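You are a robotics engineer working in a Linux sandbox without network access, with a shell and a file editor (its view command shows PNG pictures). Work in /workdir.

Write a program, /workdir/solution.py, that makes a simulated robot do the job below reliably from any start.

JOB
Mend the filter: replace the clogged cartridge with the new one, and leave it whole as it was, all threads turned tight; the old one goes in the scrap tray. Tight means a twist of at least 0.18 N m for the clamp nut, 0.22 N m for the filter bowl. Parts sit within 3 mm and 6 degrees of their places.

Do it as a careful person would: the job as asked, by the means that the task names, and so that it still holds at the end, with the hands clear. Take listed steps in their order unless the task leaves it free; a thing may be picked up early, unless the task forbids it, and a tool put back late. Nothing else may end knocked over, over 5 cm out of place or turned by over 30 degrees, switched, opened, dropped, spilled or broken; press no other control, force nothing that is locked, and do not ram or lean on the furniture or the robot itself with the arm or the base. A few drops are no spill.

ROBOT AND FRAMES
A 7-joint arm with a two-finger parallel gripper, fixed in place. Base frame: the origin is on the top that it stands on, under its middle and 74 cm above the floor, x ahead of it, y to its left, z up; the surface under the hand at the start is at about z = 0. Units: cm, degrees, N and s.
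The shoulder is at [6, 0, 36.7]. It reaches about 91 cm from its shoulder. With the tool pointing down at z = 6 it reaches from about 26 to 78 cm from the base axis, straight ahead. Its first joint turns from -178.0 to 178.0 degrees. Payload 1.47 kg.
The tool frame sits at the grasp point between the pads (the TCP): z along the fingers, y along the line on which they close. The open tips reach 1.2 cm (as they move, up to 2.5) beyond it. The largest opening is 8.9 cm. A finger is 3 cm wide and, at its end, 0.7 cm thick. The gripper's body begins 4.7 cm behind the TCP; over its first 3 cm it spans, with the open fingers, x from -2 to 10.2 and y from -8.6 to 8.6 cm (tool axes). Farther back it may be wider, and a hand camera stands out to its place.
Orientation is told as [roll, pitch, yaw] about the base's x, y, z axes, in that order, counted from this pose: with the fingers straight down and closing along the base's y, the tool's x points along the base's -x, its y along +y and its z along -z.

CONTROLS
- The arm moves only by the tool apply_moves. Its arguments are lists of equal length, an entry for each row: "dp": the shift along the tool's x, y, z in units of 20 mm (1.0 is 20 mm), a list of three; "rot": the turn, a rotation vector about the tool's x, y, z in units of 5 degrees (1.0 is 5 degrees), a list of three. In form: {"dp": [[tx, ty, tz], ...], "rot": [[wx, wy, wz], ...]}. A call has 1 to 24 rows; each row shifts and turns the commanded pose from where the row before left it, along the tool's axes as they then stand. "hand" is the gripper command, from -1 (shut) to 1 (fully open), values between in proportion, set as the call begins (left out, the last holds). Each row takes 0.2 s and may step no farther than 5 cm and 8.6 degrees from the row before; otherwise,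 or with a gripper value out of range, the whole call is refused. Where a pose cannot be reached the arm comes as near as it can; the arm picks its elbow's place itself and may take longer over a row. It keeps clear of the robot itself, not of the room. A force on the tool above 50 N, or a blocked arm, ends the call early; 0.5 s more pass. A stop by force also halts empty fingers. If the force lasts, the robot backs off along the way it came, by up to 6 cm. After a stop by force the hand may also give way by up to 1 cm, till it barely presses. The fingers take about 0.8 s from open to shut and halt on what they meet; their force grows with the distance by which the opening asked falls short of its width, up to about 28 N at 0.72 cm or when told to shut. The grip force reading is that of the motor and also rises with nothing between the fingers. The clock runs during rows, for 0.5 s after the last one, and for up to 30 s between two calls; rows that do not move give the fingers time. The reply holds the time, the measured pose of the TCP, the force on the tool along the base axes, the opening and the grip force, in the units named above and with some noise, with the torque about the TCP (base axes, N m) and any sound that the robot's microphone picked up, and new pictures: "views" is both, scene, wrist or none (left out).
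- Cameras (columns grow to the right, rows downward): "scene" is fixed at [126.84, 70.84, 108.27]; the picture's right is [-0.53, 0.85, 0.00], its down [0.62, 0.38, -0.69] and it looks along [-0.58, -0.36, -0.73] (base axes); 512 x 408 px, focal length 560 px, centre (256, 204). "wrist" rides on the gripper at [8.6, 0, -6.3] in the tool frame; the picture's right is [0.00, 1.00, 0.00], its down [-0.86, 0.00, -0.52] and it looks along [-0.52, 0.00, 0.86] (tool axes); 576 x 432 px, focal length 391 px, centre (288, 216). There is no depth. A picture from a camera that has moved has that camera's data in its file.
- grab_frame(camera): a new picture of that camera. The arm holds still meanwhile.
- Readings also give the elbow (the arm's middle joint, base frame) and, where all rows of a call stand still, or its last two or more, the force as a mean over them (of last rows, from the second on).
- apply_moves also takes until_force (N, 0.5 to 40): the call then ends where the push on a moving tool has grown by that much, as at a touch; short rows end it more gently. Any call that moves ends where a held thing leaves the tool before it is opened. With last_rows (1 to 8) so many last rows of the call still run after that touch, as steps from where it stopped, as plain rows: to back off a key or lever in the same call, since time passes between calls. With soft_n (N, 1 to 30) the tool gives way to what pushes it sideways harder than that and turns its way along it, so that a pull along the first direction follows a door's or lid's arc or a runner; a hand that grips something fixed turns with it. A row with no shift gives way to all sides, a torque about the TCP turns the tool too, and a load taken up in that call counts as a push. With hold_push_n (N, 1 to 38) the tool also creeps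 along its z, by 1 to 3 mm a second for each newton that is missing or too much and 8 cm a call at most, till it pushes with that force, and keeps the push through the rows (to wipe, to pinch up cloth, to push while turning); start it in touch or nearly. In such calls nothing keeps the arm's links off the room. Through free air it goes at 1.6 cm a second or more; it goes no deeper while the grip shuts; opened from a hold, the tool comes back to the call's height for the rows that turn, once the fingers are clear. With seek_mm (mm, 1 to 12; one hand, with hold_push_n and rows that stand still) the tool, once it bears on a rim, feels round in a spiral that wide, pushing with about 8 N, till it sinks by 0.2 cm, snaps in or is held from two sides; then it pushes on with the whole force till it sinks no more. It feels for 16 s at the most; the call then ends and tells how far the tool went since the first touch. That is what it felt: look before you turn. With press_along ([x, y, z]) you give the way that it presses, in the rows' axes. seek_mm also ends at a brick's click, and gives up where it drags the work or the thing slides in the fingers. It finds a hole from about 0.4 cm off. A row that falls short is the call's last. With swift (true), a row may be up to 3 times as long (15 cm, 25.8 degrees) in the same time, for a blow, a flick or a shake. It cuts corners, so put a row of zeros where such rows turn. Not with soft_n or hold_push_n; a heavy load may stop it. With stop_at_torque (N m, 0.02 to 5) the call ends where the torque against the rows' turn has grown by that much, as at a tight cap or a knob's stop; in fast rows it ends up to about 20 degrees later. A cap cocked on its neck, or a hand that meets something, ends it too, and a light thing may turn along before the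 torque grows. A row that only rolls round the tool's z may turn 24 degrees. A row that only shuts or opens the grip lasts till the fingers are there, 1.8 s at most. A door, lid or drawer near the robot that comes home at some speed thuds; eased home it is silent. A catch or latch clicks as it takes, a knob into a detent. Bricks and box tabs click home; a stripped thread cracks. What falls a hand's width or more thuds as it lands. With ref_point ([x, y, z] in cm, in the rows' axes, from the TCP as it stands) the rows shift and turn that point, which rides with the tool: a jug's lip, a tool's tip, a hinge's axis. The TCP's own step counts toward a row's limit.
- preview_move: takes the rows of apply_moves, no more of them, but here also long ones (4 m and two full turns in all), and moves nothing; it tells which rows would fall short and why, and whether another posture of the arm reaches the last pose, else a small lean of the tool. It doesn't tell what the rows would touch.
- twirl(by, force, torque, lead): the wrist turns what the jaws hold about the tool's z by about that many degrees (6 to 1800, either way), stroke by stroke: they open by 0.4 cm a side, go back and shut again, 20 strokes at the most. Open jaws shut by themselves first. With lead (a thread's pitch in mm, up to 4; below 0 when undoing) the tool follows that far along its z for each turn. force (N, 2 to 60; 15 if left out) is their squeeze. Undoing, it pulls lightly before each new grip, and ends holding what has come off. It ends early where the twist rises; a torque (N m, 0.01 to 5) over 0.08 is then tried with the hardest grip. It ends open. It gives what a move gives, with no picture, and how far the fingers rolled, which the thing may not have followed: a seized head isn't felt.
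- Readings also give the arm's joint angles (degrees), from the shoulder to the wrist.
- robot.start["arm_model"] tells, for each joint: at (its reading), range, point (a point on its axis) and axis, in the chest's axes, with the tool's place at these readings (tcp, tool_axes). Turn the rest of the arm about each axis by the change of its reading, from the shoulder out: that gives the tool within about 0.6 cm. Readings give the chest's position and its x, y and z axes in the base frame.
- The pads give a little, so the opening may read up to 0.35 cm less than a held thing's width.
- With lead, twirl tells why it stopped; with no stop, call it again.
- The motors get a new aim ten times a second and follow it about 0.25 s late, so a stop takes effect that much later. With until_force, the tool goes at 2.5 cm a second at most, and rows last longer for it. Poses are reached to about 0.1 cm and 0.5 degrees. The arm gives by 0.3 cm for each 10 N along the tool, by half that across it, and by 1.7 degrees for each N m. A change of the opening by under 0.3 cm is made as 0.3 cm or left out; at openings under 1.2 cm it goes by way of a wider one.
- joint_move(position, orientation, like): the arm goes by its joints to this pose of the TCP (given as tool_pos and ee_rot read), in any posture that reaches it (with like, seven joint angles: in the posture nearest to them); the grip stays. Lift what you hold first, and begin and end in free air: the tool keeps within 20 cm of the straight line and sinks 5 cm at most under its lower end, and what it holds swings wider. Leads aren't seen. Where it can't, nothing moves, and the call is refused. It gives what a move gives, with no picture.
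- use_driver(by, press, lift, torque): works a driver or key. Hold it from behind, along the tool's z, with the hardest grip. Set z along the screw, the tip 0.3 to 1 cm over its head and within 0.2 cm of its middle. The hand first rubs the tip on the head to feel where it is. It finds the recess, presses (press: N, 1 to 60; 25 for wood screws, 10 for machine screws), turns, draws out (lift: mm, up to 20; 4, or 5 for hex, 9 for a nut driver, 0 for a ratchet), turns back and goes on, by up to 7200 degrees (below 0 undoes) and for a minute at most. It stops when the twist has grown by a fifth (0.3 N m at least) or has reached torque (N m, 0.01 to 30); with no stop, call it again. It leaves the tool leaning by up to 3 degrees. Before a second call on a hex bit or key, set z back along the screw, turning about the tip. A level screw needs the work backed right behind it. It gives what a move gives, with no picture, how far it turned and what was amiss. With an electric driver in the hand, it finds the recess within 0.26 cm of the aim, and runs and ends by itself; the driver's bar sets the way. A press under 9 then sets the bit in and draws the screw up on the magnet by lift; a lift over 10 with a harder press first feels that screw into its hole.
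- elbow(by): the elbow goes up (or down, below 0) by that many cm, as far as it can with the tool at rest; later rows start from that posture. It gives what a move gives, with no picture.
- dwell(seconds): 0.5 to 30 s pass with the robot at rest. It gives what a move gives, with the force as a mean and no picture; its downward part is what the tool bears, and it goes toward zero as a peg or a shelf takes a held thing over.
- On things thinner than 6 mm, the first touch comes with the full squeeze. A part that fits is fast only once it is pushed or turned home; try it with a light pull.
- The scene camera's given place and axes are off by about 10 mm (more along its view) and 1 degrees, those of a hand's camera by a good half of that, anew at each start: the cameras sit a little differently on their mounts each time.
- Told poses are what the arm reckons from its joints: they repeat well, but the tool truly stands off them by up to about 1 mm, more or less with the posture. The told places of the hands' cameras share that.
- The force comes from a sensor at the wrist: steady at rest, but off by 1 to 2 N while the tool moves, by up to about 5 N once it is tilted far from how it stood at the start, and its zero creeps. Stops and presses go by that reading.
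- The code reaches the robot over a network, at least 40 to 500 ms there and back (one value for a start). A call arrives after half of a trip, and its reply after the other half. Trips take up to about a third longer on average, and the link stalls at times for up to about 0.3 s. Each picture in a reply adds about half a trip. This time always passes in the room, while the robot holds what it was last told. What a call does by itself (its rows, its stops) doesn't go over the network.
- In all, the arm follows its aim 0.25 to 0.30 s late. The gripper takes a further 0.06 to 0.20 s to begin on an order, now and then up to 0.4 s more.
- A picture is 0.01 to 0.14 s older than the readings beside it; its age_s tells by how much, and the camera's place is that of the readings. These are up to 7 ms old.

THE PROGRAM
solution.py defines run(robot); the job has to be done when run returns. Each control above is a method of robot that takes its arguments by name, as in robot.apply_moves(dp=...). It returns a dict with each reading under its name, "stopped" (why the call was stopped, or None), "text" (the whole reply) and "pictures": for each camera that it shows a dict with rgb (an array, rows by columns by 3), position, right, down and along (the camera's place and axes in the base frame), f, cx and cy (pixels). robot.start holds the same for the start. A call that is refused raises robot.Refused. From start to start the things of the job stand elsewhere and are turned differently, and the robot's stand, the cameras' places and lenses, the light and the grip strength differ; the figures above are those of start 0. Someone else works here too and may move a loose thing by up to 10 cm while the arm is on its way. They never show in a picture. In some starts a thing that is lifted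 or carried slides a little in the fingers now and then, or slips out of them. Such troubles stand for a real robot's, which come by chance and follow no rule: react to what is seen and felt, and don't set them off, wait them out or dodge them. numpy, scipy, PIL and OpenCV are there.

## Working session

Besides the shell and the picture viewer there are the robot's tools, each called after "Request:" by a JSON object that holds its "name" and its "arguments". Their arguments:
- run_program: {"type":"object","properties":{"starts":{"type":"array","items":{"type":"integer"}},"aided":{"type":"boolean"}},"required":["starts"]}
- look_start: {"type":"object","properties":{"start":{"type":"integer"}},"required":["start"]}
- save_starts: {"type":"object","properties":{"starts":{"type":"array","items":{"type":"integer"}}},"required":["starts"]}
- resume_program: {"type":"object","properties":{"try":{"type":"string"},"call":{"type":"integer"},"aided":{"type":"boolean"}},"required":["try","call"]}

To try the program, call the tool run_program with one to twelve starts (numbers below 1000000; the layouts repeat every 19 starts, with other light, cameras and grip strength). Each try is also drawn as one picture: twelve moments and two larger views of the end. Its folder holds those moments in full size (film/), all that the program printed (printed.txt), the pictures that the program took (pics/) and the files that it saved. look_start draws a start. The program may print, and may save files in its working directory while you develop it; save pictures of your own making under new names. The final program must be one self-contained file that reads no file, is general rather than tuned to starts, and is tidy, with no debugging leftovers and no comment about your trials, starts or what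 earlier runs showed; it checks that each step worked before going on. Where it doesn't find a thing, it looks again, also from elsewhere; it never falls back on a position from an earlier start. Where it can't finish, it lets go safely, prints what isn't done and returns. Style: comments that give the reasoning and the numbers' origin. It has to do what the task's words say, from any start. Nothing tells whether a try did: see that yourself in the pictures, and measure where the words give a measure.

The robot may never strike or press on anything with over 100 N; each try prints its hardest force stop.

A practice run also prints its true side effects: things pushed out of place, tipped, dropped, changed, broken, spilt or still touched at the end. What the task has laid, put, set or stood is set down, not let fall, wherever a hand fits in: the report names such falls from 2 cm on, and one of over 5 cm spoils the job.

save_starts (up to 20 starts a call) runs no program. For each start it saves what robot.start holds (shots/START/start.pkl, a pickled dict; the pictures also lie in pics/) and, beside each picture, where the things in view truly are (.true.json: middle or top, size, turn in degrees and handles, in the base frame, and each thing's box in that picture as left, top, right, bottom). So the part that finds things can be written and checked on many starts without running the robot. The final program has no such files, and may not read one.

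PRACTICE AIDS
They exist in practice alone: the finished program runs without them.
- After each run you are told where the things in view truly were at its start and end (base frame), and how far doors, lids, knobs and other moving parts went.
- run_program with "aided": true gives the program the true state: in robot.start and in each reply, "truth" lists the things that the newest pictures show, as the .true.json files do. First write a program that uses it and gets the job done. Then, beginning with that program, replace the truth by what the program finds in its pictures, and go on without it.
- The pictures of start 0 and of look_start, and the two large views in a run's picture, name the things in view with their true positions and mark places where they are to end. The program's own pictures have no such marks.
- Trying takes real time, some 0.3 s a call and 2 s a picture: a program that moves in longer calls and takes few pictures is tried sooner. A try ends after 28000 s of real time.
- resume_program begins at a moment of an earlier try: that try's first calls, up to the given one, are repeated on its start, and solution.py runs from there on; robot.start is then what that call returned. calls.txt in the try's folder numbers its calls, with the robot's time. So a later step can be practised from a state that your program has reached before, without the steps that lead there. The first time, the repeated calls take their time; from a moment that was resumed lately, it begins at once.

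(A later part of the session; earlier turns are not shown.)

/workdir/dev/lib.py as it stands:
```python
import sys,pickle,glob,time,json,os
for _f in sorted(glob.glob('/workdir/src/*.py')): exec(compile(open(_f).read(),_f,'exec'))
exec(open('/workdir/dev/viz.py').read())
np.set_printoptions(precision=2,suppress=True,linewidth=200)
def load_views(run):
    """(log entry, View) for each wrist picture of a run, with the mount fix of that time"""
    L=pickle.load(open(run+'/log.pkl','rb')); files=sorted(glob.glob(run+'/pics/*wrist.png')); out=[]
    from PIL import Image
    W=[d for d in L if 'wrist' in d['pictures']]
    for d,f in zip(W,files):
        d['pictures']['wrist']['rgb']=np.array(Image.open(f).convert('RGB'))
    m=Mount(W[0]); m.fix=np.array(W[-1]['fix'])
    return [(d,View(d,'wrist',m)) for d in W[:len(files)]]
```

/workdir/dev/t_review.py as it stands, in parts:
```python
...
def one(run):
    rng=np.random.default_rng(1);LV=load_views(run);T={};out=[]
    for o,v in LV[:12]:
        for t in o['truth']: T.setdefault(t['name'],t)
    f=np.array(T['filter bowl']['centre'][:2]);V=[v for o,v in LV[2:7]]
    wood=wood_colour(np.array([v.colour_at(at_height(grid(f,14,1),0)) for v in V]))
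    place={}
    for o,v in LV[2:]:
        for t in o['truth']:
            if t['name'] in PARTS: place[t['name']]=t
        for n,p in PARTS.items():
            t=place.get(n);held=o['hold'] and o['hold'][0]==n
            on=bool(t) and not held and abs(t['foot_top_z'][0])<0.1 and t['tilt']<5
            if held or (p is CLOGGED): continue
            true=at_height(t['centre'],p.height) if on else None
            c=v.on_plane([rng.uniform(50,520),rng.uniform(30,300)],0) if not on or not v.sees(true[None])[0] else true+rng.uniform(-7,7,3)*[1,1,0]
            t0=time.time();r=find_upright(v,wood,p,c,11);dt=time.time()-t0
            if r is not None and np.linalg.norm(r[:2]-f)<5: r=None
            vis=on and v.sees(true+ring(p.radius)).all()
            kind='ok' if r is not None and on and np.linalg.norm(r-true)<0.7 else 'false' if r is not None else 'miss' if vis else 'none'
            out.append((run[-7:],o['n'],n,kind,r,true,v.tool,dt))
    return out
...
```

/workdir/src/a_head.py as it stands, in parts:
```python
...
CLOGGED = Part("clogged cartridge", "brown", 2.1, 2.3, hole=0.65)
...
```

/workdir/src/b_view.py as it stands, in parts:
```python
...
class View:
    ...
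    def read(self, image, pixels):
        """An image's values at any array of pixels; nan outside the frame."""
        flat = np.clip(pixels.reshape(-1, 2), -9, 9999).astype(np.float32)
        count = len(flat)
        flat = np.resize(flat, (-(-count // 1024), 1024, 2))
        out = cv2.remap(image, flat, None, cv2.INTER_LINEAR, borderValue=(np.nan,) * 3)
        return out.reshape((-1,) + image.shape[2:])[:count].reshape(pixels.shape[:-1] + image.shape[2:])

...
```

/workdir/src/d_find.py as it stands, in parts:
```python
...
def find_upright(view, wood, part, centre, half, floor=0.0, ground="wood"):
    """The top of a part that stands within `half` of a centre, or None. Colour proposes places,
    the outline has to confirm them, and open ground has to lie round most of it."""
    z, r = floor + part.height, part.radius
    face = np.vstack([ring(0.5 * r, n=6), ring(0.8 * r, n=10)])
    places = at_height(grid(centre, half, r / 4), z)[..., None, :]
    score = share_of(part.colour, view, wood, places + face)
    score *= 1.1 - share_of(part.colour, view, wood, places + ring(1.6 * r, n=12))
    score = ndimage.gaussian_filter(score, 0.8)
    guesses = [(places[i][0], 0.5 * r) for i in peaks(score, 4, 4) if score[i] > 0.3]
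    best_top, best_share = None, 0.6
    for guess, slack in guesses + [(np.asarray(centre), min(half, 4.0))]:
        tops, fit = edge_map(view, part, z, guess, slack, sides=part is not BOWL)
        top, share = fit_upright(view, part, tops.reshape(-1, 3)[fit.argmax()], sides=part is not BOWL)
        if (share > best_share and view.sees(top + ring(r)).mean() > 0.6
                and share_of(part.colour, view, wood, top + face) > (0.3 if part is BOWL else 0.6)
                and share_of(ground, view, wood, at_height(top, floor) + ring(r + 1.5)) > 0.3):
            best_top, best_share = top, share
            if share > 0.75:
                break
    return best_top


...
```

```bash
cd /workdir && python - <<'E'
p='src/d_find.py'; s=open(p).read()
s=s.replace('''    z, r = floor + part.height, part.radius
    face =''','''    z, r = floor + part.height, part.radius
    if view.eye[2] < z + 6:
        return None
    face =''')
open(p,'w').write(s)
p='dev/t_review.py'; s=open(p).read()
s=s.replace("if held or (p is CLOGGED): continue","if held or (p is CLOGGED) or o['n']<28 or rng.random()<0.5: continue").replace('Pool(8)','Pool(2)')
open(p,'w').write(s)
E
time OMP_NUM_THREADS=1 OPENBLAS_NUM_THREADS=1 python dev/t_review.py 019
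```

```text
filter bowl Counter({'none': 244, 'ok': 20, 'false': 3})
clamp nut Counter({'none': 157, 'ok': 44, 'false': 11, 'miss': 4})
mineral cartridge Counter({'none': 255, 'ok': 28, 'miss': 1})
carbon cartridge Counter({'none': 197, 'ok': 47, 'miss': 5, 'false': 2})
new cartridge Counter({'none': 199, 'ok': 48})
clogged cartridge Counter()
time 0.16106344437881892
_start0 132 clamp nut false [49.47 27.82  1.4 ] [40.5 23.9  1.4] [55.04 29.55  9.48]
start14 37 clamp nut false [14.4  34.42  1.4 ] None [14.5  39.91 23.35]
start14 86 clamp nut false [23.04 35.18  1.4 ] [25.5 51.   1.4] [14.46 40.04 11.76]
start14 245 clamp nut false [14.37 45.32  1.4 ] [25.5 51.   1.4] [14.57 39.98 18.02]
start15 78 clamp nut false [ 19.46 -55.61   1.4 ] [ 31.5 -59.6   1.4] [ 19.41 -49.99  18.04]
start15 114 clamp nut false [ 10.31 -37.26   1.4 ] [ 31.5 -59.6   1.4] [ 11.03 -38.49   6.85]
start15 123 clamp nut false [ 11.41 -38.32   1.4 ] [ 31.5 -59.6   1.4] [ 19.48 -49.99  18.04]
start15 125 clamp nut false [ 19.43 -55.5    1.4 ] [ 31.5 -59.6   1.4] [ 19.39 -50.08  18.04]
start15 155 carbon cartridge false [ 16.14 -53.98   2.3 ] [ 11.  -38.6   2.3] [ 10.97 -57.13   7.23]
start15 185 clamp nut false [ 12.44 -39.34   1.4 ] [ 31.5 -59.6   1.4] [ 11.14 -38.61   2.79]
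start15 189 filter bowl false [ 17.03 -43.28   9.9 ] [ 25.  -35.6   9.9] [ 19.35 -50.14  17.68]
start15 201 filter bowl false [ 19.   -58.36   9.9 ] [ 25.  -35.6   9.9] [ 16.42 -64.54  17.33]
start15 255 clamp nut false [ 19.41 -55.64   1.4 ] None [ 19.48 -50.06  17.95]
_start8 136 carbon cartridge false [ 5.96 11.31  2.3 ] [33.1 13.5  2.3] [20.91 25.42 17.23]
_start8 187 clamp nut false [42.01 17.24  1.4 ] [67.9 16.   1.4] [54.95 24.39 17.65]
_start9 189 filter bowl false [40.07 23.64  9.9 ] [62.1 19.5  9.9] [50.09 29.33 17.79]
real	2m3.317s
user	3m27.122s
sys	0m10.217s
```

```bash
cd /workdir && for p in new carbon mineral clogged nut bowl; do echo -n "$p: "; grep -h "=find_on_rod($p)" runs/019_*/trace.txt | awk '{print $NF}' | tr -d ']' | tr '\n' ' '; echo; done; cat runs/019_*/printed.txt | sort | uniq -c; cat > dev/t_hand.py <<'E'
import re,sys,glob,numpy as np
from collections import defaultdict
D=defaultdict(list)
for f in sum((sorted(glob.glob('runs/%s_*/trace.txt'%k)) for k in sys.argv[1:]),[]):
    L=open(f).read().split('\n');T={};n=0
    for l in L:
        l=l.strip()
        if l.startswith('#'): T={};n=l.split()[0]
        m=re.match(r'T (\w+) .*tilt (\d+).*inhand \[(.*)\]',l)
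        if m: T[{'filter':'bowl','clamp':'nut'}.get(m[1],m[1])]=(np.array(m[3].split(),float),int(m[2]))
        m=re.match(r'=find_in_hand\(H\((\w+) \[(.*?)\] (\S+)\)\) \[H\(\w+ \[(.*?)\] (\S+)\) (\S+)\]',l)
        if m and m[1] in T and abs(float(m[3]))<2:
            t,tilt=T[m[1]];a=np.array(m[2].split(),float);b=np.array(m[4].split(),float)
            D[m[1]].append((*(a-t),*(b-t),float(m[5]),float(m[6])))
            if np.abs(a-t).max()>0.25 or np.abs(b-t).max()>0.25 or tilt>2 or abs(float(m[5]))>4 or float(m[6])<0.45: print(f[5:16],n,m[1],'true',t,tilt,'prior',a,'fit',b,m[5],m[6])
np.set_printoptions(precision=2,suppress=True,linewidth=200)
for k,v in D.items(): v=np.array(v);print(k,len(v),'mean',v.mean(0),'sd',v.std(0))
E
python dev/t_hand.py 019
```

```text
new: 6.90 7.03 6.88 6.97 7.01 6.97 6.98 7.08 6.85 
carbon: 8.79 8.81 8.75 8.72 8.91 None None None None None None None None None None 8.78 8.85 8.98 8.98 8.73 8.69 8.73 8.69 8.85 8.89 8.75 8.72 
mineral: 11.23 11.25 11.19 11.18 11.28 11.27 11.27 11.42 11.40 11.27 11.22 11.19 11.19 11.37 11.35 11.19 11.16 
clogged: 6.89 6.91 6.83 6.95 6.93 6.97 6.89 7.04 6.79 
nut: 12.43 12.86 12.70 12.87 12.77 12.41 12.68 12.54 
bowl: 13.29 13.27 13.35 13.23 13.28 13.33 13.25 
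      1 Not done: the carbon cartridge could not be put in its place
      3 Not done: the filter bowl does not come off
      1 Not done: the filter bowl was not found
      6 Trying again: the arm did not get to where it was sent
019_start0/ #64 bowl true [-0.1   0.08 -1.73] 0 prior [ 0.    0.   -2.27] fit [-0.05  0.   -2.15] -0.8 0.81
019_start0/ #296 bowl true [ 0.06 -0.15 -1.71] 0 prior [-0.    0.   -2.35] fit [-0.13  0.   -2.16] -2.0 0.63
019_start11 #36 bowl true [-0.01 -0.15 -1.92] 2 prior [ 0.   -0.   -2.32] fit [-0.05  0.   -2.19] -0.9 0.70
019_start11 #38 bowl true [ 0.01 -0.1  -1.91] 1 prior [ 0.   -0.   -2.32] fit [-0.07  0.   -2.21] -1.0 0.67
019_start11 #40 bowl true [ 0.05  0.07 -1.87] 1 prior [ 0.   -0.   -2.32] fit [-0.05 -0.   -2.24] -0.8 0.70
019_start14 #88 mineral true [-0.06 -0.01  0.89] 0 prior [ 0.01 -0.    0.46] fit [-0.02  0.    0.89] -1.9 0.78
019_start15 #37 bowl true [ 0.23 -0.01 -1.74] 3 prior [ 0.   0.  -2.3] fit [-0.08 -0.   -2.22] -1.3 0.75
019_start15 #39 bowl true [ 0.21 -0.06 -1.7 ] 3 prior [ 0.   0.  -2.3] fit [-0.08  0.   -2.19] -1.2 0.67
019_start15 #42 bowl true [ 0.13 -0.01 -1.78] 3 prior [ 0.   0.  -2.3] fit [-0.08  0.   -2.2 ] -1.2 0.63
019_start15 #90 mineral true [ 0.04 -0.03  1.03] 0 prior [ 0.05 -0.    0.43] fit [0.05 0.   0.45] 0.1 0.65
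019_start15 #112 carbon true [-0.06  0.02  0.96] 0 prior [-0.05  0.    0.49] fit [-0.05  0.    0.5 ] -0.2 0.70
019_start15 #114 carbon true [-0.02  0.02  1.  ] 0 prior [-0.05  0.    0.49] fit [-0.06  0.    0.99] -1.0 0.85
019_start2/ #35 bowl true [ 0.09 -0.1  -0.84] 1 prior [ 0.    0.   -2.26] fit [-0.02 -0.   -2.16] -0.3 0.63
019_start2/ #37 bowl true [ 0.12 -0.06 -0.93] 1 prior [ 0.    0.   -2.26] fit [-0.04 -0.   -2.18] -0.7 0.68
019_start2/ #40 bowl true [-0.09  0.15 -0.93] 0 prior [ 0.    0.   -2.26] fit [ 0.   -0.   -1.02] 0.1 0.86
019_start2/ #61 nut true [ 0.12 -0.15  1.86] 1 prior [-0.   -0.    1.22] fit [0.   0.   1.82] -2.1 0.87
019_start3/ #33 bowl true [-0.05 -0.14 -1.84] 0 prior [-0.   -0.   -2.31] fit [-0.05  0.   -2.19] -0.7 0.79
019_start3/ #35 bowl true [-0.   -0.07 -1.85] 0 prior [-0.   -0.   -2.31] fit [-0.04  0.   -2.2 ] -0.7 0.79
019_start3/ #38 bowl true [ 0.06  0.02 -1.33] 0 prior [-0.   -0.   -2.31] fit [ 0.01  0.   -1.35] 0.2 0.81
019_start3/ #59 nut true [-0.08 -0.06  1.74] 0 prior [-0.    0.    1.21] fit [-0.01  0.    1.69] -3.2 0.83
019_start8/ #36 bowl true [-0.05 -0.   -2.04] 0 prior [-0.   -0.   -2.32] fit [-0.04  0.   -2.19] -0.6 0.88
019_start8/ #38 bowl true [-0.    0.02 -2.04] 1 prior [-0.   -0.   -2.32] fit [-0.03  0.   -2.19] -0.5 0.81
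019_start8/ #41 bowl true [-0.03  0.02 -1.96] 0 prior [-0.   -0.   -2.32] fit [-0.04  0.   -2.25] -0.6 0.72
019_start9/ #63 nut true [-0.1   0.06  1.18] 3 prior [-0.   -0.    1.14] fit [-0.01  0.    1.12] -1.7 0.82
bowl 34 mean [-0.02  0.01 -0.34 -0.05  0.01 -0.23 -0.49  0.76] sd [0.08 0.07 0.4  0.1  0.07 0.31 0.57 0.1 ]
nut 31 mean [-0.    0.01 -0.05 -0.01  0.01 -0.02 -1.91  0.79] sd [0.06 0.06 0.16 0.05 0.06 0.05 0.9  0.06]
mineral 35 mean [-0.01 -0.02 -0.02 -0.01 -0.02 -0.01 -0.1   0.76] sd [0.06 0.05 0.13 0.06 0.05 0.11 0.79 0.08]
carbon 35 mean [-0.01 -0.03 -0.02 -0.01 -0.03  0.01  0.24  0.75] sd [0.06 0.05 0.12 0.06 0.05 0.09 0.58 0.07]
clogged 36 mean [-0.   -0.03  0.02 -0.   -0.03  0.02  0.47  0.79] sd [0.05 0.04 0.04 0.05 0.04 0.05 0.68 0.08]
new 9 mean [-0.03 -0.01 -0.   -0.02 -0.01 -0.02  0.48  0.81] sd [0.06 0.03 0.04 0.06 0.03 0.05 0.64 0.05]
```

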